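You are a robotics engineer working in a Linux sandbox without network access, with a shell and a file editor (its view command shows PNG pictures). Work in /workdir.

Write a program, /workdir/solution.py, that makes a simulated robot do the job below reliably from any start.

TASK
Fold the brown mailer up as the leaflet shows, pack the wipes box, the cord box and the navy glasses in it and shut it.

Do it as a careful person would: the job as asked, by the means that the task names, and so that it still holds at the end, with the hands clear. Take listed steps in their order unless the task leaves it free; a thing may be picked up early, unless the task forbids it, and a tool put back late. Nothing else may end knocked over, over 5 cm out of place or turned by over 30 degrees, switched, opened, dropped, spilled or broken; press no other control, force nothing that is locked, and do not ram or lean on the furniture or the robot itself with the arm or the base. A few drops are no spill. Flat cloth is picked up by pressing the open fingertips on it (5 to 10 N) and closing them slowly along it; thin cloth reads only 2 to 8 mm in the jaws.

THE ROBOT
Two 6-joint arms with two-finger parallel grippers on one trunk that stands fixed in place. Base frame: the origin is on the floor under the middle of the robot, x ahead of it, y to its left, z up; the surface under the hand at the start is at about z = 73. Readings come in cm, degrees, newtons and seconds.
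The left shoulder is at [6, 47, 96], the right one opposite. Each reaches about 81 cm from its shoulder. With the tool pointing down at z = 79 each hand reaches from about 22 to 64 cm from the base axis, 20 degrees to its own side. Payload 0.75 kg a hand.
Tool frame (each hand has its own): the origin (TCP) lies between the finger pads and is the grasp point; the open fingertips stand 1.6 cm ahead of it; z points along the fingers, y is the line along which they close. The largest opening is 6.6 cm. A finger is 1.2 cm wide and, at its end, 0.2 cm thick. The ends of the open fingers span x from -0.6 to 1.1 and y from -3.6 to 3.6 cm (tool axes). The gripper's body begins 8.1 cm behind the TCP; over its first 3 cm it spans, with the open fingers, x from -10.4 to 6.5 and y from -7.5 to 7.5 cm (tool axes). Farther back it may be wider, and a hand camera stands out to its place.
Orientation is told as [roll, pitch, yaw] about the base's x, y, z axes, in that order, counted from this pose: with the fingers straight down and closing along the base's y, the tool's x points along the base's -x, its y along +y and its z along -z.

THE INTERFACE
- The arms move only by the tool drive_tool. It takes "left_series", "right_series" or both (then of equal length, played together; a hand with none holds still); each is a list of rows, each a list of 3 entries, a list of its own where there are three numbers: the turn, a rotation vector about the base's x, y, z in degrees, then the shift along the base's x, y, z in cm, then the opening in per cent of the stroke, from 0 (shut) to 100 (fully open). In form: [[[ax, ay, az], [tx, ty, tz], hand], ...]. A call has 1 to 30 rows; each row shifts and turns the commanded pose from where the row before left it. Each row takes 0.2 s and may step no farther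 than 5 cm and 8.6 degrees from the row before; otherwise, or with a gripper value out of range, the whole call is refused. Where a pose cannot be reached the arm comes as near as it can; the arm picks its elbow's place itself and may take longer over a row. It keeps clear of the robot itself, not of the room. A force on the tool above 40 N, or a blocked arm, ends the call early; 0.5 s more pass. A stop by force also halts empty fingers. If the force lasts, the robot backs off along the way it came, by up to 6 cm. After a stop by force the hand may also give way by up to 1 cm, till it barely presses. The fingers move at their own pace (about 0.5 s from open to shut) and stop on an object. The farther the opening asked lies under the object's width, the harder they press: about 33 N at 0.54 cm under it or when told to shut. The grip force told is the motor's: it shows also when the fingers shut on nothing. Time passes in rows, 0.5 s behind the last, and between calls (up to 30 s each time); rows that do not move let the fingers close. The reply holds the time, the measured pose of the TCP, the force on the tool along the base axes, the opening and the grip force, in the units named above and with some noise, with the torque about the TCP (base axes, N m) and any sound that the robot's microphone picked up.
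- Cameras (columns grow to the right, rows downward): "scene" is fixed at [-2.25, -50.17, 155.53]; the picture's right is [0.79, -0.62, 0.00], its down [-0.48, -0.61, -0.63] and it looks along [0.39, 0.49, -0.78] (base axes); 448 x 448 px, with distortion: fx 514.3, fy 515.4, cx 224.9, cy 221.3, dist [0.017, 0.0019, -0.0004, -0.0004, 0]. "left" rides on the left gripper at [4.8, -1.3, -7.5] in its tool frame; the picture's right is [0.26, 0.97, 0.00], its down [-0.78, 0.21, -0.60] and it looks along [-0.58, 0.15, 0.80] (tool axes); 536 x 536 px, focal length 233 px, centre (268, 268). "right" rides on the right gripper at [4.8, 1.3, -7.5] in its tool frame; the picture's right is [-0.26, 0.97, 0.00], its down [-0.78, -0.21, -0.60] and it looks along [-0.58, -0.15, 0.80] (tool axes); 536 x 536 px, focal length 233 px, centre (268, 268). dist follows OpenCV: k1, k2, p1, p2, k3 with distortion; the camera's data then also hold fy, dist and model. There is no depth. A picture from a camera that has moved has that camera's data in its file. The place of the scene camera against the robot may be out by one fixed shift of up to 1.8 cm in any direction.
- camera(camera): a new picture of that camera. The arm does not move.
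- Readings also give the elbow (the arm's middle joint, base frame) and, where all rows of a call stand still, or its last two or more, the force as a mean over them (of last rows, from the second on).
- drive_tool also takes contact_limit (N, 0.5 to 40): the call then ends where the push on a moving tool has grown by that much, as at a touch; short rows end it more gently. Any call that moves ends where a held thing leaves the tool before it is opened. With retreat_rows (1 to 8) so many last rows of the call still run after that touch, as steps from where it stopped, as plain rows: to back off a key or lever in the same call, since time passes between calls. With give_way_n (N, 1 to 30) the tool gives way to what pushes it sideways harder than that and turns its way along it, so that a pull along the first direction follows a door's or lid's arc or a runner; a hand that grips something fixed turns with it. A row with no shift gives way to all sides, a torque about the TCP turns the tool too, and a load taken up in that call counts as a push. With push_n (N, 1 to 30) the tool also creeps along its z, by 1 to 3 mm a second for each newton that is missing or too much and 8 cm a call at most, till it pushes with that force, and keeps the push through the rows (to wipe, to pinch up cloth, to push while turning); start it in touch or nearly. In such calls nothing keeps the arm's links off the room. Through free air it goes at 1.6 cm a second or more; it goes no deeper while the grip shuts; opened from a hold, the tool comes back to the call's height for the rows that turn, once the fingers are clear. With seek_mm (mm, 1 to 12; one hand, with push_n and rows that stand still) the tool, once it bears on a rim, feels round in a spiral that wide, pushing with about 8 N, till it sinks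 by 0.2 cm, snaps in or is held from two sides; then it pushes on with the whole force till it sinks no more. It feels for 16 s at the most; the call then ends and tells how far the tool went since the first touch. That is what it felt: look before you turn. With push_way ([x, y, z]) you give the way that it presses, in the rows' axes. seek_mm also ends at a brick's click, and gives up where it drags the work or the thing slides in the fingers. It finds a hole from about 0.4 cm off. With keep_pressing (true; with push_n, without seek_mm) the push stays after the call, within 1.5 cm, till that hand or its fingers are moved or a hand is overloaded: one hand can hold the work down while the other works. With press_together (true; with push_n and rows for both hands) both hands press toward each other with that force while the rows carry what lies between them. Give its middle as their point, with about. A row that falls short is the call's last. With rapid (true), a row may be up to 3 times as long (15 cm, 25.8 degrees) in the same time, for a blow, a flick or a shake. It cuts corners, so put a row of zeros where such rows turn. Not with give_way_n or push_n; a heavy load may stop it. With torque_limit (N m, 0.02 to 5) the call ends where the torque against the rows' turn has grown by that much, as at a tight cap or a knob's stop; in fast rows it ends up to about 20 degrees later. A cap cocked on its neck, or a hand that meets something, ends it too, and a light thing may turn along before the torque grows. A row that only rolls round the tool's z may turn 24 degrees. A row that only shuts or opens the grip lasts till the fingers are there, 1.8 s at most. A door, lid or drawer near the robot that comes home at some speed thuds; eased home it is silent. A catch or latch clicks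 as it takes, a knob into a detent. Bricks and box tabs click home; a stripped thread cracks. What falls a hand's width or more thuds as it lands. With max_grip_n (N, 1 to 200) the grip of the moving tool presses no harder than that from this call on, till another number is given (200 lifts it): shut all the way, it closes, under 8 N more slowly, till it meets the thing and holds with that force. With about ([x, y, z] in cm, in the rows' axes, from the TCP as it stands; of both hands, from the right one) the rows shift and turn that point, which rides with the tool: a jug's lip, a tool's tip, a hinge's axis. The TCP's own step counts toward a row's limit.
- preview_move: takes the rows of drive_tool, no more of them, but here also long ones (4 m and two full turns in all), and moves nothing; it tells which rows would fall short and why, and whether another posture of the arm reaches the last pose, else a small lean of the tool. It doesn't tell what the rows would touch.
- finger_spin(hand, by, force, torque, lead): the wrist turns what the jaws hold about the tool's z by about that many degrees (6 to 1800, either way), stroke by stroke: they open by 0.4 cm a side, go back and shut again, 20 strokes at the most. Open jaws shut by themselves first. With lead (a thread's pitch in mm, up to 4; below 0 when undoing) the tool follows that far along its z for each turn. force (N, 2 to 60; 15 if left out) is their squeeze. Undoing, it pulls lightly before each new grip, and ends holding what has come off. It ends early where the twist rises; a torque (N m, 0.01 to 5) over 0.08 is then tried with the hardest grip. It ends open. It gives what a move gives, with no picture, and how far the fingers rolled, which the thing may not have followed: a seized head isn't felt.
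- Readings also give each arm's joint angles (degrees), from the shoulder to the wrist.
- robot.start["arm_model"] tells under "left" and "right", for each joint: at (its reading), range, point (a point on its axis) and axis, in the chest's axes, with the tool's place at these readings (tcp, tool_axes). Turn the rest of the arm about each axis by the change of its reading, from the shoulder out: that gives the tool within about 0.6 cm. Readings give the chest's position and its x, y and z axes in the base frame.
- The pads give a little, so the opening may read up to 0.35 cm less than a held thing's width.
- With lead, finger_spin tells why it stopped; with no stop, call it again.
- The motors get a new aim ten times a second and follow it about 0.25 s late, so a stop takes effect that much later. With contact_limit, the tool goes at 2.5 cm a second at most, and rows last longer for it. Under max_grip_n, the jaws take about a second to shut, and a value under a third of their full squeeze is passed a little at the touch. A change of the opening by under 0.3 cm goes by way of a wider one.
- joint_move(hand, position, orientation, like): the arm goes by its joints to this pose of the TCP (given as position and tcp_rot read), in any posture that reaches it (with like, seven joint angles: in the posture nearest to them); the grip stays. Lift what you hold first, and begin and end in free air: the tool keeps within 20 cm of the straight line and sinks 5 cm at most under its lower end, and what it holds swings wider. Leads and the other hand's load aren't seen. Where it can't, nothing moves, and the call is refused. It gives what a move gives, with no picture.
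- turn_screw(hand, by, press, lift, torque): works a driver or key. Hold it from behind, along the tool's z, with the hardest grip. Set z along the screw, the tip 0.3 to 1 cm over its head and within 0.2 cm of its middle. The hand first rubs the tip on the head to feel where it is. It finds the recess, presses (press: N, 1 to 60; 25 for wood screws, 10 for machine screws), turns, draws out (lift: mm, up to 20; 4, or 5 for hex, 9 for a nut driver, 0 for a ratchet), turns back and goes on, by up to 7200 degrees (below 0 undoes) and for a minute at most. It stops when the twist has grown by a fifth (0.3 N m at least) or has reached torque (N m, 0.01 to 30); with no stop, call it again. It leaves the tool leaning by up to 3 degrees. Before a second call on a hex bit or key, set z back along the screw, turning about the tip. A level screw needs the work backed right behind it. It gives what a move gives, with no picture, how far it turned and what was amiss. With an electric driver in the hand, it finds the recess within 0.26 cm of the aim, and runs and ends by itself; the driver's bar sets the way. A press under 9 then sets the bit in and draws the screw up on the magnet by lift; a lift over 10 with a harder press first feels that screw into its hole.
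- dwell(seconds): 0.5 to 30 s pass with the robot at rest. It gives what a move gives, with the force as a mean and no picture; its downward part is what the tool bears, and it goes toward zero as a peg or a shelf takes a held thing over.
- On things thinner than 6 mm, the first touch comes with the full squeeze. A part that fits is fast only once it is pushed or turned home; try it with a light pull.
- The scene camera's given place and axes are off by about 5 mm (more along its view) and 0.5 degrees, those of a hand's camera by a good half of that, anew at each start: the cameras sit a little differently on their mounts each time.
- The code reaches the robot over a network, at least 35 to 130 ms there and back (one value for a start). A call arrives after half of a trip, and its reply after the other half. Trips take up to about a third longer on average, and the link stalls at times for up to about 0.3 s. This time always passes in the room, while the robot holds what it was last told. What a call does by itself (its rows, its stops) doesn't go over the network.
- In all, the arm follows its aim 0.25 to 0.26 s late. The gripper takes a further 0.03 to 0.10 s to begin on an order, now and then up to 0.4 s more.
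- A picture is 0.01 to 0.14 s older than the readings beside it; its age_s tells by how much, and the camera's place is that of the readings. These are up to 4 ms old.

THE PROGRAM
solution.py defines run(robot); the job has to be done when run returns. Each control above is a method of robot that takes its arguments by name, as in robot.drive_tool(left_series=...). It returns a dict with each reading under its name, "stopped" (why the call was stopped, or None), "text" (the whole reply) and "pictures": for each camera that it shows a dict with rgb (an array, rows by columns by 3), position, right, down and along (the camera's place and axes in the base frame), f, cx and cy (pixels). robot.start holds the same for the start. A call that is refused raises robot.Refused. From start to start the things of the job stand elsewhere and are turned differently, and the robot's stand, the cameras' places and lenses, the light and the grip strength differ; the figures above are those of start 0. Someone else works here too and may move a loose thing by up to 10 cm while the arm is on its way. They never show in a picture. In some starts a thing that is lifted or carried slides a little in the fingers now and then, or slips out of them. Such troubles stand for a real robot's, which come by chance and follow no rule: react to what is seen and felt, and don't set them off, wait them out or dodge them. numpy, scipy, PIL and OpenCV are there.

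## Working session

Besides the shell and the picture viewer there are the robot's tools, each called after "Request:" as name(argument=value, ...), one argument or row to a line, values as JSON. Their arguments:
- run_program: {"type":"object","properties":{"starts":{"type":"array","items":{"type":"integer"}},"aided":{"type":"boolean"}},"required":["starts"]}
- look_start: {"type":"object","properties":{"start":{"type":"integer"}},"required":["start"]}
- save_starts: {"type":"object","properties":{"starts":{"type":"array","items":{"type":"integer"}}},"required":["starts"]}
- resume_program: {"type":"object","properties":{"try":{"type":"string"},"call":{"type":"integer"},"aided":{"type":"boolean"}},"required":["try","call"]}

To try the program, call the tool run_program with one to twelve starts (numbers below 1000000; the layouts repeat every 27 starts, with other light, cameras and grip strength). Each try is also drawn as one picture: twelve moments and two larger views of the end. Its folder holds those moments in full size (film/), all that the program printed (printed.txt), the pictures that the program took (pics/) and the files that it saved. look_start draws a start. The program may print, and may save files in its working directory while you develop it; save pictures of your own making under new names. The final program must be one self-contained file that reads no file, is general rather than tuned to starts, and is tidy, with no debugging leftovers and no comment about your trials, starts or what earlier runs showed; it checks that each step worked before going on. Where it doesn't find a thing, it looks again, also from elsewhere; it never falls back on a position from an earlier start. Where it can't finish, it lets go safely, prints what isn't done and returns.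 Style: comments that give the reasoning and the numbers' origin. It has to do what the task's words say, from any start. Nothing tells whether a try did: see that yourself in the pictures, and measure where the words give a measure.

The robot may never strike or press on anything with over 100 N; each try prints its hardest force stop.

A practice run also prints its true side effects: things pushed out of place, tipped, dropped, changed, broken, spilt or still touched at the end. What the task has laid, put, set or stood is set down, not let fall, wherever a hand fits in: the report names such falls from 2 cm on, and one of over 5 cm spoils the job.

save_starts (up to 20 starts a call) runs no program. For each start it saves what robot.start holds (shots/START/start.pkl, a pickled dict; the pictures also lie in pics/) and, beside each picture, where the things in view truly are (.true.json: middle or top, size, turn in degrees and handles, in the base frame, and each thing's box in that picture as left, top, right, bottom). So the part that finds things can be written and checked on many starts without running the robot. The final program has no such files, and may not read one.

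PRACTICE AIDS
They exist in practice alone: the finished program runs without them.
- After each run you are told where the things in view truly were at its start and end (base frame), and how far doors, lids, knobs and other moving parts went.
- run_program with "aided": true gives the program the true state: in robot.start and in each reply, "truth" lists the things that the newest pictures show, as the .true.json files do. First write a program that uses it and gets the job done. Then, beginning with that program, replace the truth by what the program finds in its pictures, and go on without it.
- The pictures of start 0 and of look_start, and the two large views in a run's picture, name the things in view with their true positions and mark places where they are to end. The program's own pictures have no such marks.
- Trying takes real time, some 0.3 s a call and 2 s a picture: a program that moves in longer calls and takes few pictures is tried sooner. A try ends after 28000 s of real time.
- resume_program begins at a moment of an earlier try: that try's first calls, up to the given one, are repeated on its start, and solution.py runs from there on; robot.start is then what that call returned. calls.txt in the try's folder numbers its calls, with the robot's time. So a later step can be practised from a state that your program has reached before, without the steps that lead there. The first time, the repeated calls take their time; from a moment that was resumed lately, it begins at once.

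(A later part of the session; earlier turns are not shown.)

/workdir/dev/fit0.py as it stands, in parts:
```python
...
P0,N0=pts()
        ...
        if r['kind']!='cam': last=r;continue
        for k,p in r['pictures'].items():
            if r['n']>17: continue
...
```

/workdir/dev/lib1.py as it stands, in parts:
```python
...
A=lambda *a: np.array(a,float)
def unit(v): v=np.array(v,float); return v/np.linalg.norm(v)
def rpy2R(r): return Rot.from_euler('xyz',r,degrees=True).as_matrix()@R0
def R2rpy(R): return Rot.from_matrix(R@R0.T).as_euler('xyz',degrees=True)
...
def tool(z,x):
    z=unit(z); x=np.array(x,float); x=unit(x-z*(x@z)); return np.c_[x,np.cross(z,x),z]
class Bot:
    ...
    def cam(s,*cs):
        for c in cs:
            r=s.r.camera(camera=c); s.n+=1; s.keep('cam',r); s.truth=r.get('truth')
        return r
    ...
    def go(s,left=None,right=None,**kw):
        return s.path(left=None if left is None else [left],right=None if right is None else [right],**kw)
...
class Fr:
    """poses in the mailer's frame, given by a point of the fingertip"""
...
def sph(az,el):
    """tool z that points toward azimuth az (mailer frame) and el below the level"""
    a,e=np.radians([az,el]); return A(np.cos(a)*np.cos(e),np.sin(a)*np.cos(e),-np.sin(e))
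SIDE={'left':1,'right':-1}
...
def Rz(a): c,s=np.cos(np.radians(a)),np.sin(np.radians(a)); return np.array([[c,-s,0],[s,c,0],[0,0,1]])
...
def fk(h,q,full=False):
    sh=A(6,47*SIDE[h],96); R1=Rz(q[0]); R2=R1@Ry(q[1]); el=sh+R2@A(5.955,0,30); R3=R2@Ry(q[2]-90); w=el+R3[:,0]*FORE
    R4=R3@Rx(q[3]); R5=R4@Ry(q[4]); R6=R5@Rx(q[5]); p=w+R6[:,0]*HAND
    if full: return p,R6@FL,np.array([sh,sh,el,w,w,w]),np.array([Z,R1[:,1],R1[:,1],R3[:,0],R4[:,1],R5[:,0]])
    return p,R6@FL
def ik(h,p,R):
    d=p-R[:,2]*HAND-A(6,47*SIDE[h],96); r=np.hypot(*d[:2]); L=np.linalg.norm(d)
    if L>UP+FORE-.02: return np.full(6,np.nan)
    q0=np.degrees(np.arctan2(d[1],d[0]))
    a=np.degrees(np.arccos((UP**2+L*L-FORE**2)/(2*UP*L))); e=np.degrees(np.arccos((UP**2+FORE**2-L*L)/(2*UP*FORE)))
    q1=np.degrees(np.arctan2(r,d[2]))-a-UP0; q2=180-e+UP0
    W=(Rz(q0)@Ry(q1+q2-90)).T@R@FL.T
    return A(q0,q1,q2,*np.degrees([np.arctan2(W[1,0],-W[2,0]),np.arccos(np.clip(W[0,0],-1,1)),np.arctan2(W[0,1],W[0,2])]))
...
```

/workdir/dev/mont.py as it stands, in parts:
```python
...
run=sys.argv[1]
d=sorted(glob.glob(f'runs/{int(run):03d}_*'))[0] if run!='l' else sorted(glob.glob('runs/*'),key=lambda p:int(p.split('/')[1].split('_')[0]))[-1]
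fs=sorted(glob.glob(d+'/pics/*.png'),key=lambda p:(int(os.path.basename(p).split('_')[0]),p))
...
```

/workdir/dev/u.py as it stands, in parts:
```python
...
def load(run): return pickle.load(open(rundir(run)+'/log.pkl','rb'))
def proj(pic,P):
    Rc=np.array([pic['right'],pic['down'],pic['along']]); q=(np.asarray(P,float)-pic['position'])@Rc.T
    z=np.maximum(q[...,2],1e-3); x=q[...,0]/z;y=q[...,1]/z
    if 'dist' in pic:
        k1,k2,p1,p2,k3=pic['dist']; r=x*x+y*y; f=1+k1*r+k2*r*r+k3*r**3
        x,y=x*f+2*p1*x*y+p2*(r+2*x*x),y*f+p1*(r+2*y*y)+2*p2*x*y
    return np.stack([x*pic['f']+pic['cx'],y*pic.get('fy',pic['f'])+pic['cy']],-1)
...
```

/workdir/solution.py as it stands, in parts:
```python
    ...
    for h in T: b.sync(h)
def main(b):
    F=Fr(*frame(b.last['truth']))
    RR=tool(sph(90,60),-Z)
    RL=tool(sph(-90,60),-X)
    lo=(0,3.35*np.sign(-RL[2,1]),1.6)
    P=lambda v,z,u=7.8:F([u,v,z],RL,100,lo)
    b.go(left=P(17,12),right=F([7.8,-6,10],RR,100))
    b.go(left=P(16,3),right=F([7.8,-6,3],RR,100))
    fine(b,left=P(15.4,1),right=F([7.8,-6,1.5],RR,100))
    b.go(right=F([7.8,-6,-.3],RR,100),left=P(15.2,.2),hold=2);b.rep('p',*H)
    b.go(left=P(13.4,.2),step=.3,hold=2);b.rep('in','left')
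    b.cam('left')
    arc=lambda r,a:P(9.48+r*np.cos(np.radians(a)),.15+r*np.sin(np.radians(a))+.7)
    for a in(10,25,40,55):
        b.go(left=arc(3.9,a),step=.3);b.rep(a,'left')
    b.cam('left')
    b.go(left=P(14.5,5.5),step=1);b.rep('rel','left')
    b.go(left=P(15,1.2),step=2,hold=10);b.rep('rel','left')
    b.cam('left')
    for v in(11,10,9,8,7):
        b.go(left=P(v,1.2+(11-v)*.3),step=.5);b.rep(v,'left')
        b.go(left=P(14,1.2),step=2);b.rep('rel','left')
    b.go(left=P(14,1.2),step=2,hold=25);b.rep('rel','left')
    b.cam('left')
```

View /workdir/out/m.png

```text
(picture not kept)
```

```bash
cd /workdir; cat >> dev/lib1.py <<'E'
def jac(h,q):
    p,R,o,a=fk(h,q,True); return np.r_[np.cross(a,(p-o)/100).T,a.T]
E
cd dev; python3 - <<'E'
from u import *
for run,h in ((7,'left'),(5,'right'),(4,'left')):
    L=load(run); pq=None
    for r in L[:26]:
        if r['kind']=='cam': continue
        qm=ik(h,A(*r[h+'_position']),rpy2R(r[h+'_tcp_rot'])); qc=ik(h,*r['cmd'][h][:2])
        tau=-jac(h,qm).T@np.r_[r.get(h+'_mean force',r[h+'_wrist_force']),r[h+'_ft_torque']]
        if pq is not None and abs(qc-pq).max()>.01: print(r['n'],h[0],'dq',(qm-pm).round(1),'c-m',qc-qm,'tau',tau)
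        pq=qc;pm=qm
E
```

```text
1 l dq [ 22.9  -7.7  35.3 -37.4 -40.8  44.5] c-m [-0.01  0.78 -0.12  0.4  -0.27 -0.12] tau [-0.11  0.5   0.56  0.12  0.15  0.01]
2 l dq [ -0.7  11.6   1.9 -11.7 -10.5  13.9] c-m [-0.49  1.21 -0.7   0.71 -0.22 -0.48] tau [-0.29  0.18  0.07  0.    0.01  0.02]
3 l dq [-0.6  3.2  0.  -3.4 -1.9  3.3] c-m [-0.57  1.25 -1.67  1.2  -0.17 -1.06] tau [ 0.02 -0.16 -0.7  -0.14 -0.25  0.  ]
6 l dq [ 0.   1.2 -0.5 -0.3 -0.3 -0.5] c-m [-0.14  0.08  0.1  -0.83 -0.12  1.12] tau [-0.38  1.26 -0.67 -0.18 -0.5   0.05]
7 l dq [-0.4  1.1 -2.5  2.3 -0.1 -3.3] c-m [-1.77  0.28 -0.18 -1.3  -0.04  0.52] tau [-3.11  2.38 -1.4  -0.85 -0.37 -0.03]
9 l dq [-0.4 -0.  -0.3  2.2  0.9 -3. ] c-m [-1.45 -1.53  0.14 -1.23  0.19  0.76] tau [-1.65 -0.99 -1.23 -0.61  0.18 -0.08]
10 l dq [-1.3 -1.  -0.4  1.2  1.  -2.2] c-m [-0.43 -1.64  0.09 -0.63  0.13  0.52] tau [ 0.12 -0.87 -0.46 -0.12 -0.02 -0.02]
11 l dq [-0.9 -0.6 -1.   1.6  0.9 -2.8] c-m [-0.07 -1.7   0.16 -0.42  0.05  0.68] tau [ 0.07 -0.8  -0.64 -0.14 -0.1  -0.01]
12 l dq [-0.8 -0.1 -1.4  1.6  0.8 -2.6] c-m [-0.1  -1.83  0.27 -0.36  0.03  0.61] tau [-0.54 -0.62 -0.26 -0.14  0.17 -0.  ]
14 l dq [ 2.3 -4.3  3.2 -0.   1.5  2. ] c-m [ 0.57 -1.74  1.39 -0.65 -0.1   1.46] tau [ 0.42 -0.51  0.42  0.21  0.26  0.04]
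15 l dq [ 0.5  4.2  1.2 -7.3 -4.1  9.3] c-m [ 0.61 -0.43  1.18 -0.5  -0.11  1.21] tau [ 0.2   0.5   0.39  0.08 -0.01 -0.03]
17 l dq [-3.5  3.1 -5.7  4.1  0.  -7.9] c-m [-0.11 -0.4   0.31 -0.47  0.05  0.58] tau [ 0.14 -0.   -0.61 -0.11 -0.29 -0.05]
18 l dq [ 2.3 -1.3  3.9 -3.2  0.   5.9] c-m [ 0.76 -1.51  1.41 -0.47 -0.16  1.15] tau [-0.31  0.53  1.05  0.1   0.43 -0.02]
19 l dq [-3.1  1.6 -5.5  4.7  0.5 -8.5] c-m [-0.24 -0.3   0.17 -0.4  -0.03  0.52] tau [-0.09 -0.05 -0.67 -0.1  -0.29  0.  ]
20 l dq [ 3.  -1.7  5.7 -4.8 -0.7  8.4] c-m [ 0.92 -1.43  1.25 -0.35  0.02  1.24] tau [0.35 0.62 1.15 0.27 0.26 0.02]
21 l dq [ -4.1   2.3  -7.5   6.2   1.1 -11. ] c-m [-0.11 -0.38  0.13 -0.26  0.06  0.39] tau [-0.25 -0.14 -0.94 -0.21 -0.37 -0.02]
22 l dq [ 4.2 -2.3  7.5 -6.2 -1.  11. ] c-m [ 0.78 -1.4   1.27 -0.43 -0.08  1.2 ] tau [0.05 0.98 1.58 0.33 0.42 0.02]
23 l dq [ -5.1   2.8  -9.2   7.8   1.3 -13.6] c-m [-0.17 -0.36 -0.06 -0.3   0.27  0.35] tau [-0.09 -0.17 -0.87 -0.16 -0.38 -0.03]
24 l dq [ 5.  -2.9  9.5 -8.3 -1.6 14.1] c-m [ 0.9  -1.33  0.96  0.09  0.22  0.72] tau [-0.14  0.55  1.08  0.16  0.35  0.01]
25 l dq [ -6.    3.4 -11.5   9.9   2.3 -16.8] c-m [ 0.01 -0.31 -0.05 -0.34  0.16  0.52] tau [ 0.77 -0.15 -0.83 -0.04 -0.53 -0.03]
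1 r dq [ 27.1  13.3  11.4  32.4 -44.1   1.8] c-m [ 0.01  0.84 -1.54  0.81  0.39 -0.9 ] tau [ 0.02  0.13 -0.57  0.07 -0.38  0.  ]
4 r dq [  0.    9.4   0.1  10.3  -8.5 -11.9] c-m [-0.    1.04 -0.83  0.45  0.63 -0.82] tau [ 0.45  0.43  0.43 -0.01  0.19 -0.  ]
5 r dq [-0.   1.4  0.   2.  -0.9 -2.2] c-m [ 0.01  0.93 -1.05 -0.1   0.69 -0.32] tau [ 0.08  0.59  0.45 -0.05  0.1  -0.01]
6 r dq [ 0.   0.8 -0.   0.6 -0.5 -0.6] c-m [ 0.    0.86 -1.16  0.04  0.75 -0.52] tau [-0.09  0.44  0.04 -0.06 -0.13 -0.03]
7 r dq [ 0.   0.3 -0.1  0.7 -0.3 -0.7] c-m [-0.01  1.24 -1.19  0.11  0.64 -0.66] tau [ 0.37  1.84  0.4  -0.05 -0.16 -0.  ]
8 r dq [-0.   0.1  0.1  1.1 -0.3 -1.1] c-m [ 0.03  1.84 -1.43 -0.23  0.57 -0.48] tau [ 0.37  4.92  0.88 -0.18 -0.63 -0.03]
9 r dq [-0.   0.2 -0.2  1.1 -0.3 -1.1] c-m [ 0.05  2.34 -1.42 -0.55  0.46 -0.23] tau [ 0.5   7.33  1.69 -0.27 -0.77  0.02]
10 r dq [ 0.   0.4 -0.5  0.9 -0.2 -0.7] c-m [ 0.03  2.68 -1.1  -0.61  0.32 -0.4 ] tau [ 0.11  8.87  2.05 -0.41 -1.07 -0.  ]
11 r dq [-0.1  0.3 -0.4  0.7 -0.  -0.9] c-m [ 0.12  3.12 -0.9  -0.52  0.02 -0.43] tau [ 0.16 10.6   2.55 -0.49 -1.24  0.  ]
1 l dq [  5.3   1.9   8.6 -11.9   9.1  26.4] c-m [0.12 0.92 0.27 0.28 0.09 0.27] tau [-0.03  0.48  0.32  0.03  0.02  0.01]
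5 l dq [  8.3  13.4 -16.4   5.8  -3.6   7.5] c-m [-0.22  1.   -1.5   0.89  0.28 -0.15] tau [-0.42 -0.08 -0.75 -0.16 -0.65  0.02]
8 l dq [-11.1 -17.4  17.2  13.6  -0.4  56.5] c-m [-0.95 -1.76  2.09  1.61 -2.03 -0.41] tau [-0.27  0.02  0.51 -0.08  0.37  0.04]
12 l dq [  5.7  -2.5  24.3  -8.7 -34.    8.2] c-m [-0.4  -0.13  1.13  1.22 -2.56 -1.09] tau [ 0.07 -0.25  0.25  0.04  0.27  0.03]
15 l dq [ 14.7   0.6  20.  -78.8 -16.6  83.1] c-m [-0.17  0.49  1.25 -3.8  -1.75  3.64] tau [ 0.01  0.44  0.52  0.19 -0.    0.03]
18 l dq [ -7.3   7.9  -6.4 -18.8   2.3   9.7] c-m [-0.7   0.6  -0.2  -3.2  -0.96  3.14] tau [ 0.12  0.06 -0.84 -0.21 -0.17  0.04]
```

```bash
cd /workdir; cat > dev/geo.py <<'E'
from lib1 import *
import itertools
from scipy.spatial import ConvexHull, cKDTree
def box(x,y,z): return np.array(list(itertools.product(x,y,z)),float)
def hand_parts(h,g):
    o=g/100*3.3; P={}
    for s in(1,-1):
        P['f%+d'%s]=np.vstack([box((-.55,.55),(s*o,s*(o+.2)),(1.6,)),box((-1.7,1.6),(s*(o+.3),s*(o+2.1)),(-2.4,)),box((-2.6,2.7),(s*(o+.6),s*(o+2.85)),(-5,)),box((-2.8,2.7),(s*(o+.7),s*(o+2.85)),(-7.7,))])
    P['rail']=box((-3,3),(-7.5,7.5),(-7.9,-12))
    P['block']=box((-10.8,-5.5),(-2.1,2.1),(-9,-14.5)); P['stalk']=box((-6,-3),(-1.5,1.5),(-11,-14))
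    y=-1.3*SIDE[h]; P['cam']=box((3,6.6),(y-.9,y+.9),(-7.1,-9.5))
    P['wrist']=box((-3.2,3),(-3,3),(-12,-22))
    return P
_c={}
def hull(V):
    Hh=ConvexHull(V); pts=[]
    for s in Hh.simplices:
        a,b,c=V[s]; n=int(max(np.linalg.norm(a-b),np.linalg.norm(a-c),np.linalg.norm(b-c))/.7)+1
        for i in range(n+1):
            for j in range(n+1-i): pts.append(a+(b-a)*i/n+(c-a)*j/n)
    pts=np.array(pts); _,i=np.unique(np.round(pts/.4),axis=0,return_index=True)
    return np.vstack([V,pts[i]]),Hh
def hand_cloud(h,p,R,g):
    k=(h,round(g/5)*5)
    if k not in _c:
        P=hand_parts(*k); c=[hull(v)[0] for v in P.values()]
        _c[k]=np.vstack(c),np.concatenate([[n]*len(x) for n,x in zip(P,c)])
    pts,lab=_c[k]; pts=pts@R.T+p
    q=ik(h,p,R)
    if np.isfinite(q).all():
        _,_,o,a=fk(h,q,True); e,w=o[2],o[3]; d=a[3]; n1=a[1]; n2=np.cross(d,n1)
        fa=np.array([e+(w-e)*t+3.2*(n1*np.cos(k)+n2*np.sin(k)) for t in np.linspace(0,1.05,22) for k in np.arange(0,6.28,.52)])
        pts=np.vstack([pts,fa]); lab=np.r_[lab,['fore']*len(fa)]
    return pts,lab
def slab_gap(pts):
    d=np.c_[pts[:,0]-17.6,np.maximum(pts[:,2]-83.3,77.3-pts[:,2])]
    return (np.linalg.norm(np.maximum(d,0),axis=1)+np.minimum(d.max(1),0)).min()
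def gap(L,Rr):
    a,la=hand_cloud('left',*L); b,lb=hand_cloud('right',*Rr); d,i=cKDTree(a).query(b); j=d.argmin(); return d[j],la[i[j]],lb[j]
E
cd dev; cat > gen_cal.py <<'E'
from u import *
from geo import *
from fit0 import P0
rng=np.random.default_rng(1); F=Fr(A(33.8,1.3,73),np.eye(3))
CAM={'left':([4.8,-1.3,-7.5],[.26,.97,0],[-.78,.21,-.6],[-.58,.15,.8]),'right':([4.8,1.3,-7.5],[-.26,.97,0],[-.78,-.21,-.6],[-.58,-.15,.8])}
L=load(4); mask={h:cv2.erode((np.max([r['pictures'][h]['rgb'].max(-1) for r in L if h in r['pictures']],0)>95).astype(np.uint8),np.ones((9,9))) for h in H}
pickle.dump(mask,open('mask.pkl','wb'))
def camof(h,p,R): c=CAM[h]; return dict(position=p+R@c[0],right=R@unit(c[1]),down=R@unit(c[2]),along=R@unit(c[3]),f=233,cx=268,cy=268)
def pose(h):
    s=SIDE[h]
    while 1:
        tip=A(rng.uniform(-6,16),s*rng.uniform(2,24),rng.uniform(4,15)); z=sph(-s*rng.uniform(20,140),rng.uniform(35,95)); R=tool(z,-X)@Rz(rng.uniform(-180,180))
        p,R,_=F(tip,R); q=ik(h,p,R)
        if not np.isfinite(q).all() or q[1]>58 or q[2]<35 or abs(q[3])>120 or not 20<q[4]<110 or abs(q[5])>150: continue
        c,_=hand_cloud(h,p,R,100)
        if slab_gap(c)<4 or c[:,2].min()<76.5 or c[:,0].max()>62: continue
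        uv=proj(camof(h,p,R),P0+F.c); ok=(uv>5).all(1)&(uv<530).all(1); ok[ok]=mask[h][uv[ok,1].astype(int),uv[ok,0].astype(int)]>0
        if ok.sum()>150: return (p,R,100),q
out=[];prev=None
while len(out)<22:
    (l,ql),(r,qr)=pose('left'),pose('right')
    if prev is not None:
        while abs(ql-prev[2]).max()>100: l,ql=pose('left')
        while abs(qr-prev[3]).max()>100: r,qr=pose('right')
    elif max(abs(ql[3]),abs(qr[3]),abs(ql[5]),abs(qr[5]))>70: continue
    good=True
    for t in (1,.25,.5,.75) if prev else (1,):
        mid=lambda a,b:(a[0]+(b[0]-a[0])*t,Rot.from_rotvec(Rot.from_matrix(b[1]@a[1].T).as_rotvec()*t).as_matrix()@a[1],100)
        a,b=(mid(prev[0],l),mid(prev[1],r)) if prev else (l,r)
        if gap(a,b)[0]<5 or any(slab_gap(c)<3 or c[:,2].min()<76 for c in(hand_cloud('left',*a)[0],hand_cloud('right',*b)[0])) or min(ik('left',*a[:2])[4],ik('right',*b[:2])[4])<18: good=False;break
    if not good: continue
    prev=(l,r,ql,qr); out.append([np.r_[x[0],R2rpy(x[1])].round(1).tolist() for x in(l,r)])
open('e05.py','w').write('POSES='+repr(out)+'''
def main(b):
    rng=np.random.default_rng(0)
    for i,(l,r) in enumerate(POSES):
        b.go(left=(l[:3],rpy2R(l[3:]),100),right=(r[:3],rpy2R(r[3:]),100))
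        if i%4==0: b.go(left=(None,None,100),right=(None,None,100),hold=3)
        if i%4==1: b.go(left=(b.p['left']+rng.normal(size=3)*.7,None,100),right=(b.p['right']+rng.normal(size=3)*.7,None,100))
        b.cam('left','right')
    b.cam('scene')
''')
E
time python3 gen_cal.py; cd ..; cat dev/lib1.py dev/e05.py > solution.py
```

```text
real	0m2.806s
user	0m2.927s
sys	0m0.064s
```

Request:
run_program(
  starts=[5,32,22],
  aided=true,
)

```text
start 5: the program ran to its end; ended at 70 s after 79 calls; force stops 0; side effects: none; picture: runs/008_start5/film.png
truly, at the start (base frame, cm): brown mailer middle [33.8, 1.3, 73.1], turned -87.0 degrees; wipes box middle [56.7, -19.9, 73.8], turned 136.0 degrees; brown mailer inside top [34.2, 1.4, 73.3], turned -87.0 degrees; cord box middle [57.9, 21.3, 73.8], turned 0.0 degrees; navy glasses middle [33.9, -26.8, 74.3], turned -11.0 degrees; brown mailer left outer wall middle [33.1, 14.3, 73.1], turned to -0.0 degrees (shut 90.0, open 0.0); brown mailer left back ear middle [41.3, 13.5, 73.1], turned to 0.0 degrees (shut 90.0, open 0.0); brown mailer left wall top middle [32.9, 17.8, 73.1], turned to -0.0 degrees (shut 90.0, open 0.0); brown mailer back wall middle [42.1, 1.8, 73.1], turned to -0.0 degrees (shut 90.0, open 0.0); brown mailer left front ear middle [25.0, 12.6, 73.1], turned to -0.0 degrees (shut 90.0, open 0.0); brown mailer front wall middle [25.5, 0.9, 73.1], turned to -0.0 degrees (shut 90.0, open 0.0); navy glasses right temple middle [33.5, -25.9, 73.8], turned to 87.6 degrees (shut 88.0, open 0.0); brown mailer left inner wall middle [32.7, 21.2, 73.1], turned to -0.0 degrees (shut 90.0, open 0.0); navy glasses left temple middle [34.5, -26.0, 73.2], turned to 85.0 degrees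 (shut 85.0, open 0.0); brown mailer left lid wing middle [49.6, 13.2, 73.1], turned to 0.0 degrees (shut 90.0, open 0.0); orange sunglasses middle [39.6, -44.9, 73.9], turned -87.0 degrees
truly, at the end (base frame, cm): brown mailer middle [33.8, 1.3, 73.1], turned -87.0 degrees; wipes box middle [56.7, -19.9, 73.8], turned 136.0 degrees; brown mailer inside top [34.2, 1.4, 73.3], turned -87.0 degrees; cord box middle [57.9, 21.3, 73.8], turned 0.0 degrees; navy glasses middle [33.9, -26.8, 74.3], turned -11.0 degrees; brown mailer left back ear middle [41.3, 13.5, 73.1], turned to 0.0 degrees (shut 90.0, open 0.0); brown mailer back wall middle [42.1, 1.8, 73.1], turned to -0.0 degrees (shut 90.0, open 0.0); brown mailer left outer wall middle [33.1, 14.3, 73.1], turned to -0.0 degrees (shut 90.0, open 0.0); brown mailer right inner wall middle [34.9, -18.5, 73.1], turned to -0.0 degrees (shut 90.0, open 0.0); brown mailer left wall top middle [32.9, 17.8, 73.1], turned to -0.0 degrees (shut 90.0, open 0.0); brown mailer right wall top middle [34.7, -15.1, 73.1], turned to -0.0 degrees (shut 90.0, open 0.0); brown mailer left lid wing middle [49.6, 13.2, 73.1], turned to 0.0 degrees (shut 90.0, open 0.0); navy glasses right temple middle [33.5, -25.9, 73.8], turned to 87.6 degrees (shut 88.0, open 0.0); brown mailer right outer wall middle [34.5, -11.6, 73.1], turned to -0.0 degrees (shut 90.0, open 0.0); navy glasses left temple middle [34.5, -26.0, 73.2], turned to 85.0 degrees (shut 85.0, open 0.0); brown mailer lid middle [50.2, 2.2, 73.1], turned to -0.0 degrees (shut 90.0, open 0.0)
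truly, parts that move: brown mailer left outer wall turns from 90 (shut) to 0 (open) degrees: -0 at the start, -0 to -0 on the way, -0 at the end; brown mailer left back ear turns from 90 (shut) to 0 (open) degrees: 0 at the start, 0 to 0 on the way, 0 at the end; brown mailer left wall top turns from 90 (shut) to 0 (open) degrees: -0 at the start, -0 to -0 on the way, -0 at the end; brown mailer back wall turns from 90 (shut) to 0 (open) degrees: -0 at the start, -0 to -0 on the way, -0 at the end; brown mailer left front ear turns from 90 (shut) to 0 (open) degrees: -0 at the start, -0 to -0 on the way, -0 at the end; brown mailer front wall turns from 90 (shut) to 0 (open) degrees: -0 at the start, -0 to -0 on the way, -0 at the end; navy glasses right temple turns from 88 (shut) to 0 (open) degrees: 87.6 at the start, 87.6 to 87.6 on the way, 87.6 at the end; brown mailer left inner wall turns from 90 (shut) to 0 (open) degrees: -0 at the start, -0 to -0 on the way, -0 at the end

start 32: the program ran to its end; ended at 71 s after 79 calls; force stops 0; side effects: none; picture: runs/008_start32/film.png
truly, at the start (base frame, cm): brown mailer middle [33.8, 1.3, 73.1], turned -87.0 degrees; wipes box middle [56.7, -19.9, 73.8], turned 136.0 degrees; brown mailer inside top [34.2, 1.4, 73.3], turned -87.0 degrees; cord box middle [57.9, 21.3, 73.8], turned 0.0 degrees; navy glasses middle [33.9, -26.8, 74.3], turned -11.0 degrees; navy glasses right temple middle [33.5, -25.9, 73.8], turned to 87.6 degrees (shut 88.0, open 0.0); navy glasses left temple middle [34.5, -26.0, 73.2], turned to 85.0 degrees (shut 85.0, open 0.0); brown mailer right inner wall middle [34.9, -18.5, 73.1], turned to -0.0 degrees (shut 90.0, open 0.0); brown mailer right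 wall top middle [34.7, -15.1, 73.1], turned to -0.0 degrees (shut 90.0, open 0.0); brown mailer front wall middle [25.5, 0.9, 73.1], turned to -0.0 degrees (shut 90.0, open 0.0); brown mailer left front ear middle [25.0, 12.6, 73.1], turned to -0.0 degrees (shut 90.0, open 0.0); brown mailer right outer wall middle [34.5, -11.6, 73.1], turned to -0.0 degrees (shut 90.0, open 0.0); brown mailer left outer wall middle [33.1, 14.3, 73.1], turned to -0.0 degrees (shut 90.0, open 0.0); brown mailer left wall top middle [32.9, 17.8, 73.1], turned to -0.0 degrees (shut 90.0, open 0.0); brown mailer right back ear middle [42.6, -10.0, 73.1], turned to 0.0 degrees (shut 90.0, open 0.0); brown mailer right front ear middle [26.3, -10.8, 73.1], turned to -0.0 degrees (shut 90.0, open 0.0)
truly, at the end (base frame, cm): brown mailer middle [33.8, 1.3, 73.1], turned -87.0 degrees; wipes box middle [56.7, -19.9, 73.8], turned 136.0 degrees; brown mailer inside top [34.2, 1.4, 73.3], turned -87.0 degrees; cord box middle [57.9, 21.3, 73.8], turned 0.0 degrees; navy glasses middle [42.2, -29.9, 74.3], turned -7.0 degrees; brown mailer left back ear middle [41.3, 13.5, 73.1], turned to 0.0 degrees (shut 90.0, open 0.0); brown mailer left outer wall middle [33.1, 14.3, 73.1], turned to -0.0 degrees (shut 90.0, open 0.0); brown mailer back wall middle [42.1, 1.8, 73.1], turned to -0.0 degrees (shut 90.0, open 0.0); brown mailer right inner wall middle [34.9, -18.5, 73.1], turned to -0.0 degrees (shut 90.0, open 0.0); brown mailer right wall top middle [34.7, -15.1, 73.1], turned to -0.0 degrees (shut 90.0, open 0.0); brown mailer left wall top middle [32.9, 17.8, 73.1], turned to -0.0 degrees (shut 90.0, open 0.0); brown mailer right outer wall middle [34.5, -11.6, 73.1], turned to -0.0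 degrees (shut 90.0, open 0.0); brown mailer left lid wing middle [49.6, 13.2, 73.1], turned to 0.0 degrees (shut 90.0, open 0.0); brown mailer lid middle [50.2, 2.2, 73.1], turned to -0.0 degrees (shut 90.0, open 0.0); brown mailer left inner wall middle [32.7, 21.2, 73.1], turned to -0.0 degrees (shut 90.0, open 0.0); brown mailer right back ear middle [42.6, -10.0, 73.1], turned to 0.0 degrees (shut 90.0, open 0.0)
truly, parts that move: navy glasses right temple turns from 88 (shut) to 0 (open) degrees: 87.6 at the start, 87.6 to 87.7 on the way, 87.7 at the end; navy glasses left temple turns from 85 (shut) to 0 (open) degrees: 85 at the start, 85 to 85 on the way, 85 at the end; brown mailer right inner wall turns from 90 (shut) to 0 (open) degrees: -0 at the start, -0 to -0 on the way, -0 at the end; brown mailer right wall top turns from 90 (shut) to 0 (open) degrees: -0 at the start, -0 to -0 on the way, -0 at the end; brown mailer front wall turns from 90 (shut) to 0 (open) degrees: -0 at the start, -0 to -0 on the way, -0 at the end; brown mailer left front ear turns from 90 (shut) to 0 (open) degrees: -0 at the start, -0 to -0 on the way, -0 at the end; brown mailer right outer wall turns from 90 (shut) to 0 (open) degrees: -0 at the start, -0 to -0 on the way, -0 at the end; brown mailer left outer wall turns from 90 (shut) to 0 (open) degrees: -0 at the start, -0 to -0 on the way, -0 at the end

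start 22: the program ran to its end; ended at 73 s after 79 calls; force stops 0; side effects: none; picture: runs/008_start22/film.png
truly, at the start (base frame, cm): brown mailer middle [32.2, 3.0, 73.1], turned -88.0 degrees; wipes box middle [45.3, -19.0, 73.8], turned 71.0 degrees; brown mailer inside top [32.6, 3.0, 73.3], turned -88.0 degrees; cord box middle [54.5, 27.9, 73.8], turned 144.0 degrees; navy glasses middle [37.5, -29.1, 74.3], turned -8.0 degrees; brown mailer right inner wall middle [33.0, -16.9, 73.1], turned to -0.0 degrees (shut 90.0, open 0.0); navy glasses right temple middle [37.1, -28.2, 73.8], turned to 87.6 degrees (shut 88.0, open 0.0); brown mailer right wall top middle [32.9, -13.5, 73.1], turned to -0.0 degrees (shut 90.0, open 0.0); navy glasses left temple middle [38.1, -28.3, 73.2], turned to 85.0 degrees (shut 85.0, open 0.0); brown mailer right outer wall middle [32.8, -10.0, 73.1], turned to -0.0 degrees (shut 90.0, open 0.0); brown mailer left outer wall middle [31.7, 16.0, 73.1], turned to -0.0 degrees (shut 90.0, open 0.0); brown mailer right back ear middle [40.9, -8.4, 73.1], turned to 0.0 degrees (shut 90.0, open 0.0); brown mailer left wall top middle [31.5, 19.5, 73.1], turned to -0.0 degrees (shut 90.0, open 0.0); brown mailer left back ear middle [39.9, 15.1, 73.1], turned to 0.0 degrees (shut 90.0, open 0.0); brown mailer left front ear middle [23.6, 14.4, 73.1], turned to -0.0 degrees (shut 90.0, open 0.0); brown mailer left inner wall middle [31.4, 22.9, 73.1], turned to -0.0 degrees (shut 90.0, open 0.0)
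truly, at the end (base frame, cm): brown mailer middle [32.2, 3.0, 73.1], turned -88.0 degrees; wipes box middle [45.3, -19.0, 73.8], turned 71.0 degrees; brown mailer inside top [32.6, 3.0, 73.3], turned -88.0 degrees; cord box middle [54.5, 27.9, 73.8], turned 144.0 degrees; navy glasses middle [37.5, -29.1, 74.3], turned -8.0 degrees; brown mailer back wall middle [40.5, 3.3, 73.1], turned to -0.0 degrees (shut 90.0, open 0.0); brown mailer left back ear middle [39.9, 15.1, 73.1], turned to 0.0 degrees (shut 90.0, open 0.0); brown mailer right inner wall middle [33.0, -16.9, 73.1], turned to -0.0 degrees (shut 90.0, open 0.0); brown mailer lid middle [48.6, 3.7, 73.1], turned to -0.0 degrees (shut 90.0, open 0.0); brown mailer left lid wing middle [48.2, 14.7, 73.1], turned to 0.0 degrees (shut 90.0, open 0.0); brown mailer left outer wall middle [31.7, 16.0, 73.1], turned to -0.0 degrees (shut 90.0, open 0.0); brown mailer right wall top middle [32.9, -13.5, 73.1], turned to -0.0 degrees (shut 90.0, open 0.0); navy glasses right temple middle [37.1, -28.2, 73.8], turned to 87.6 degrees (shut 88.0, open 0.0); navy glasses left temple middle [38.1, -28.3, 73.2], turned to 85.0 degrees (shut 85.0, open 0.0); brown mailer right outer wall middle [32.8, -10.0, 73.1], turned to -0.0 degrees (shut 90.0, open 0.0); brown mailer left wall top middle [31.5, 19.5, 73.1], turned to -0.0 degrees (shut 90.0, open 0.0)
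truly, parts that move: brown mailer right inner wall turns from 90 (shut) to 0 (open) degrees: -0 at the start, -0 to -0 on the way, -0 at the end; navy glasses right temple turns from 88 (shut) to 0 (open) degrees: 87.6 at the start, 87.6 to 87.6 on the way, 87.6 at the end; brown mailer right wall top turns from 90 (shut) to 0 (open) degrees: -0 at the start, -0 to -0 on the way, -0 at the end; navy glasses left temple turns from 85 (shut) to 0 (open) degrees: 85 at the start, 85 to 85 on the way, 85 at the end; brown mailer right outer wall turns from 90 (shut) to 0 (open) degrees: -0 at the start, -0 to -0 on the way, -0 at the end; brown mailer left outer wall turns from 90 (shut) to 0 (open) degrees: -0 at the start, -0 to -0 on the way, -0 at the end; brown mailer right back ear turns from 90 (shut) to 0 (open) degrees: 0 at the start, 0 to 0 on the way, 0 at the end; brown mailer left wall top turns from 90 (shut) to 0 (open) degrees: -0 at the start, -0 to -0 on the way, -0 at the end
```

```bash
cd /workdir; ls -ld --time-style=full-iso runs/008*; sed -i "s|^def rundir.*|def rundir(run): return sorted(glob.glob('/workdir/runs/%03d_start%s'%(int(str(run).split('_')[0]),(str(run)+'_*').split('_')[1])))[0]|" dev/u.py; sed -i "s|^d=sorted(glob.glob(f'runs/{int(run):03d}_\*'))\[0\]|d=sorted(glob.glob('runs/%03d_start%s'%(int(run.split('_')[0]),(run+'_*').split('_')[1])))[0]|" dev/mont.py; cd dev; python3 - <<'E'
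from u import *
for run,h in (('8_5','left'),):
    L=load(run); pq=None
    for r in L:
        if r['kind']=='cam': continue
        qm=ik(h,A(*r[h+'_position']),rpy2R(r[h+'_tcp_rot'])); qc=ik(h,*r['cmd'][h][:2])
        tau=-jac(h,qm).T@np.r_[r.get(h+'_mean force',r[h+'_wrist_force']),r[h+'_ft_torque']]
        if pq is not None: print(r['n'],'dq',(qm-pm).round(1),'c-m',qc-qm,'e',r[h+'_position']-r['cmd'][h][0],Rot.from_matrix(r['cmd'][h][1].T@rpy2R(r[h+'_tcp_rot'])).as_rotvec(degrees=True).round(1))
        pq=qc;pm=qm
E
```

```text
drwxr-xr-x 4 agent agent 4096 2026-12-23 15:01:20.115964512 +0000 runs/008_start22
drwxr-xr-x 4 agent agent 4096 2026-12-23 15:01:21.475964570 +0000 runs/008_start32
drwxr-xr-x 4 agent agent 4096 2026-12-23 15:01:18.907964461 +0000 runs/008_start5
1 dq [ -2.6  -1.8  27.5  -2.7 -34.5  36. ] c-m [-0.78  0.7  -0.29  1.11 -0.36 -0.96] e [0.18 0.31 0.41] [ 0.7  0.2 -0.5]
2 dq [ 0.   0.   0.  -0.1 -0.1  0.1] c-m [-0.78  0.69 -0.32  1.23 -0.29 -1.05] e [0.16 0.29 0.39] [ 0.8  0.2 -0.5]
5 dq [ 28.  -15.9  30.4 -31.2  -3.4  55. ] c-m [-0.42  0.22  0.33  0.39 -1.48  0.04] e [-0.11  0.    0.35] [ 1.   0.3 -0.5]
6 dq [ 0.1 -0.5  0.1 -0.1  0.7  0.4] c-m [-0.54  0.24 -0.29  1.   -1.32 -1.23] e [-0.4   0.11  0.18] [1.3 0.4 0. ]
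9 dq [ -8.   28.3 -38.4  24.5   8.1  80.5] c-m [-0.42 -0.2   1.24 -0.21 -3.81  0.6 ] e [-0.28  0.54  0.37] [ 2.4 -1.3 -0.8]
12 dq [ -1.8 -21.8  32.2 -36.5 -26.8 -92.1] c-m [-0.96 -0.09  0.07  1.28 -1.39 -1.89] e [0.05 0.26 0.03] [ 0.9  0.6 -0.1]
15 dq [-1.2  3.4 -1.7 -7.   6.7 40.1] c-m [-1.12  0.81 -0.41  0.14 -2.02  0.47] e [-0.14  0.52  0.47] [ 1.3  0.1 -1.3]
16 dq [-0.   0.  -0.  -0.1 -0.   0.4] c-m [-1.1   0.8  -0.39  0.21 -1.98  0.02] e [-0.12  0.49  0.48] [ 1.2 -0.  -0.9]
19 dq [ -0.6  27.5 -53.6  53.3  37.2  58.6] c-m [-0.41 -1.04  2.27  0.23 -4.21  0.11] e [-0.17  0.53  0.2 ] [ 2.3 -1.9 -0.6]
20 dq [ 0.4  0.9 -0.9  0.2 -0.1  1. ] c-m [ 0.34 -0.99  2.25  0.03 -4.27  0.23] e [-0.58  0.07  0.23] [ 2.4 -1.8  0.1]
23 dq [  0.1 -26.8  48.2   1.1 -23.  -72. ] c-m [-0.87 -0.49  1.42  1.98 -2.89 -2.72] e [-0.07  0.14  0.23] [2.5 0.  0.5]
26 dq [  5.5  -0.4 -11.4 -10.6  -4.5  25.2] c-m [-0.25 -0.15  0.68  0.86 -3.7  -0.82] e [-0.76  0.34 -0.05] [3.2 0.  0. ]
29 dq [ 17.9  10.7  -5.3 -31.8  45.3  49.9] c-m [ 0.35 -0.01  0.71 -0.55 -2.1   1.51] e [-0.37  0.03  0.52] [ 1.8 -0.6 -0.8]
30 dq [ 0.   0.2 -0.2 -0.1  0.4  0. ] c-m [ 0.33 -0.25  0.93 -0.46 -2.46  1.47] e [-0.37  0.02  0.52] [ 2.  -0.9 -0.8]
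33 dq [ -8.8   4.6 -17.9  29.7 -17.3 -31.2] c-m [-0.55 -0.8   1.75  0.42 -3.78 -0.28] e [-0.29  0.39  0.29] [ 2.6 -0.9 -0.2]
34 dq [-1.  -0.4  4.2 -0.1 -3.4 -0.3] c-m [-0.53 -2.11  2.46  0.19 -3.65 -0.3 ] e [-0.06  0.33 -0.48] [ 3.1 -0.7 -0.2]
37 dq [-18.8   5.5  -2.1   5.3 -26.5 -19. ] c-m [-0.49 -0.23  1.05  1.55 -3.67 -1.79] e [-0.42  0.45  0.02] [ 2.9 -0.4  0.2]
40 dq [  9.8 -19.2  14.9   4.   16.2 -13.7] c-m [-0.68 -1.43  1.75  1.6  -2.61 -1.8 ] e [-0.02  0.06 -0.29] [ 2.6 -0.2  0.3]
43 dq [ 13.5   2.8  14.3 -46.2   9.6  80. ] c-m [ 0.11  0.19  1.68 -1.72 -2.18  2.31] e [0.13 0.04 0.71] [ 1.5 -0.2 -0.3]
44 dq [ 0.   0.2 -0.  -0.2  0.4  0.3] c-m [ 0.08 -0.05  1.69 -1.48 -2.55  2.03] e [0.02 0.01 0.67] [ 1.6 -0.8 -0.3]
47 dq [-16.4  -8.4  -4.1  38.7 -20.1 -86.6] c-m [-1.15 -0.15  0.38  1.9  -2.26 -2.15] e [-0.2   0.51  0.02] [ 2.3 -0.1 -0.2]
48 dq [0.5 0.  0.  0.1 0.  0.6] c-m [-0.49 -0.43  0.97  1.53 -2.5  -1.44] e [-0.28  0.06  0.09] [2.2 0.  0. ]
51 dq [ -5.3   3.4   1.2  14.1 -12.2 -15.8] c-m [-1.25  0.44  1.37  3.62 -2.6  -4.24] e [0.24 0.21 0.73] [ 1.8 -0.4 -0. ]
54 dq [ 11.9  19.5 -25.9 -63.7  21.7  82.7] c-m [ 0.02 -0.28  0.8  -1.88 -2.05  2.67] e [-0.48  0.2  -0.1 ] [ 2.3 -0.1 -1.3]
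57 dq [ -0.1 -15.9  33.4  -3.2 -12.  -74.3] c-m [-0.65 -0.66  0.14  0.67 -1.03 -0.32] e [ 0.05  0.17 -0.2 ] [ 0.9  0.2 -1. ]
58 dq [ 0.   0.   0.  -0.   0.1 -0. ] c-m [-0.68 -0.68  0.14  0.68 -1.17 -0.3 ] e [ 0.02  0.18 -0.2 ] [ 1.   0.3 -1. ]
61 dq [-14.3  16.3 -36.9  40.5  18.5 -59.3] c-m [-0.68  0.93 -1.91  0.95  0.66 -0.79] e [-0.12  0.61  0.01] [ 0.8  0.1 -0.6]
62 dq [-0.   1.2 -1.2  0.1  0.2 -0. ] c-m [-0.11  0.9  -1.88  0.9   0.61 -0.25] e [-0.51  0.31  0.  ] [ 0.6  0.3 -0.5]
65 dq [ -2.3 -17.4  24.3  29.3 -33.6  73.5] c-m [-0.21 -1.32  1.59  3.09 -2.99 -2.78] e [-0.32  0.02 -0.72] [ 3.1 -0.2 -0.1]
68 dq [10.9  4.   0.8 -6.9 25.2 41.6] c-m [ 0.08 -0.26  1.06  0.56 -3.05  0.16] e [-0.45  0.07  0.31] [ 2.  -1.1 -0.4]
71 dq [  8.9   0.  -11.6  -6.1   5.  -50.2] c-m [-0.29 -1.65  0.64  1.28 -2.4  -1.27] e [-0.7   0.15 -1.  ] [3.4 0.9 0.3]
72 dq [ 0.  -0.  -0.1 -0.  -0.  -0.1] c-m [-0.3  -1.62  0.73  1.31 -2.38 -1.19] e [-0.64  0.12 -0.93] [3.3 0.8 0.2]
75 dq [ -6.6  11.4   4.6 -54.6 -13.9 -23.6] c-m [-0.45  0.49 -0.1   0.21 -0.88 -0.57] e [0.07 0.17 0.49] [0.6 0.1 0.4]
76 dq [-0.5  0.2  1.4 -1.3 -1.   0.3] c-m [-0.66 -0.28 -0.09  0.6  -0.74 -0.15] e [ 0.13  0.33 -0.11] [ 0.6  0.2 -1. ]
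```

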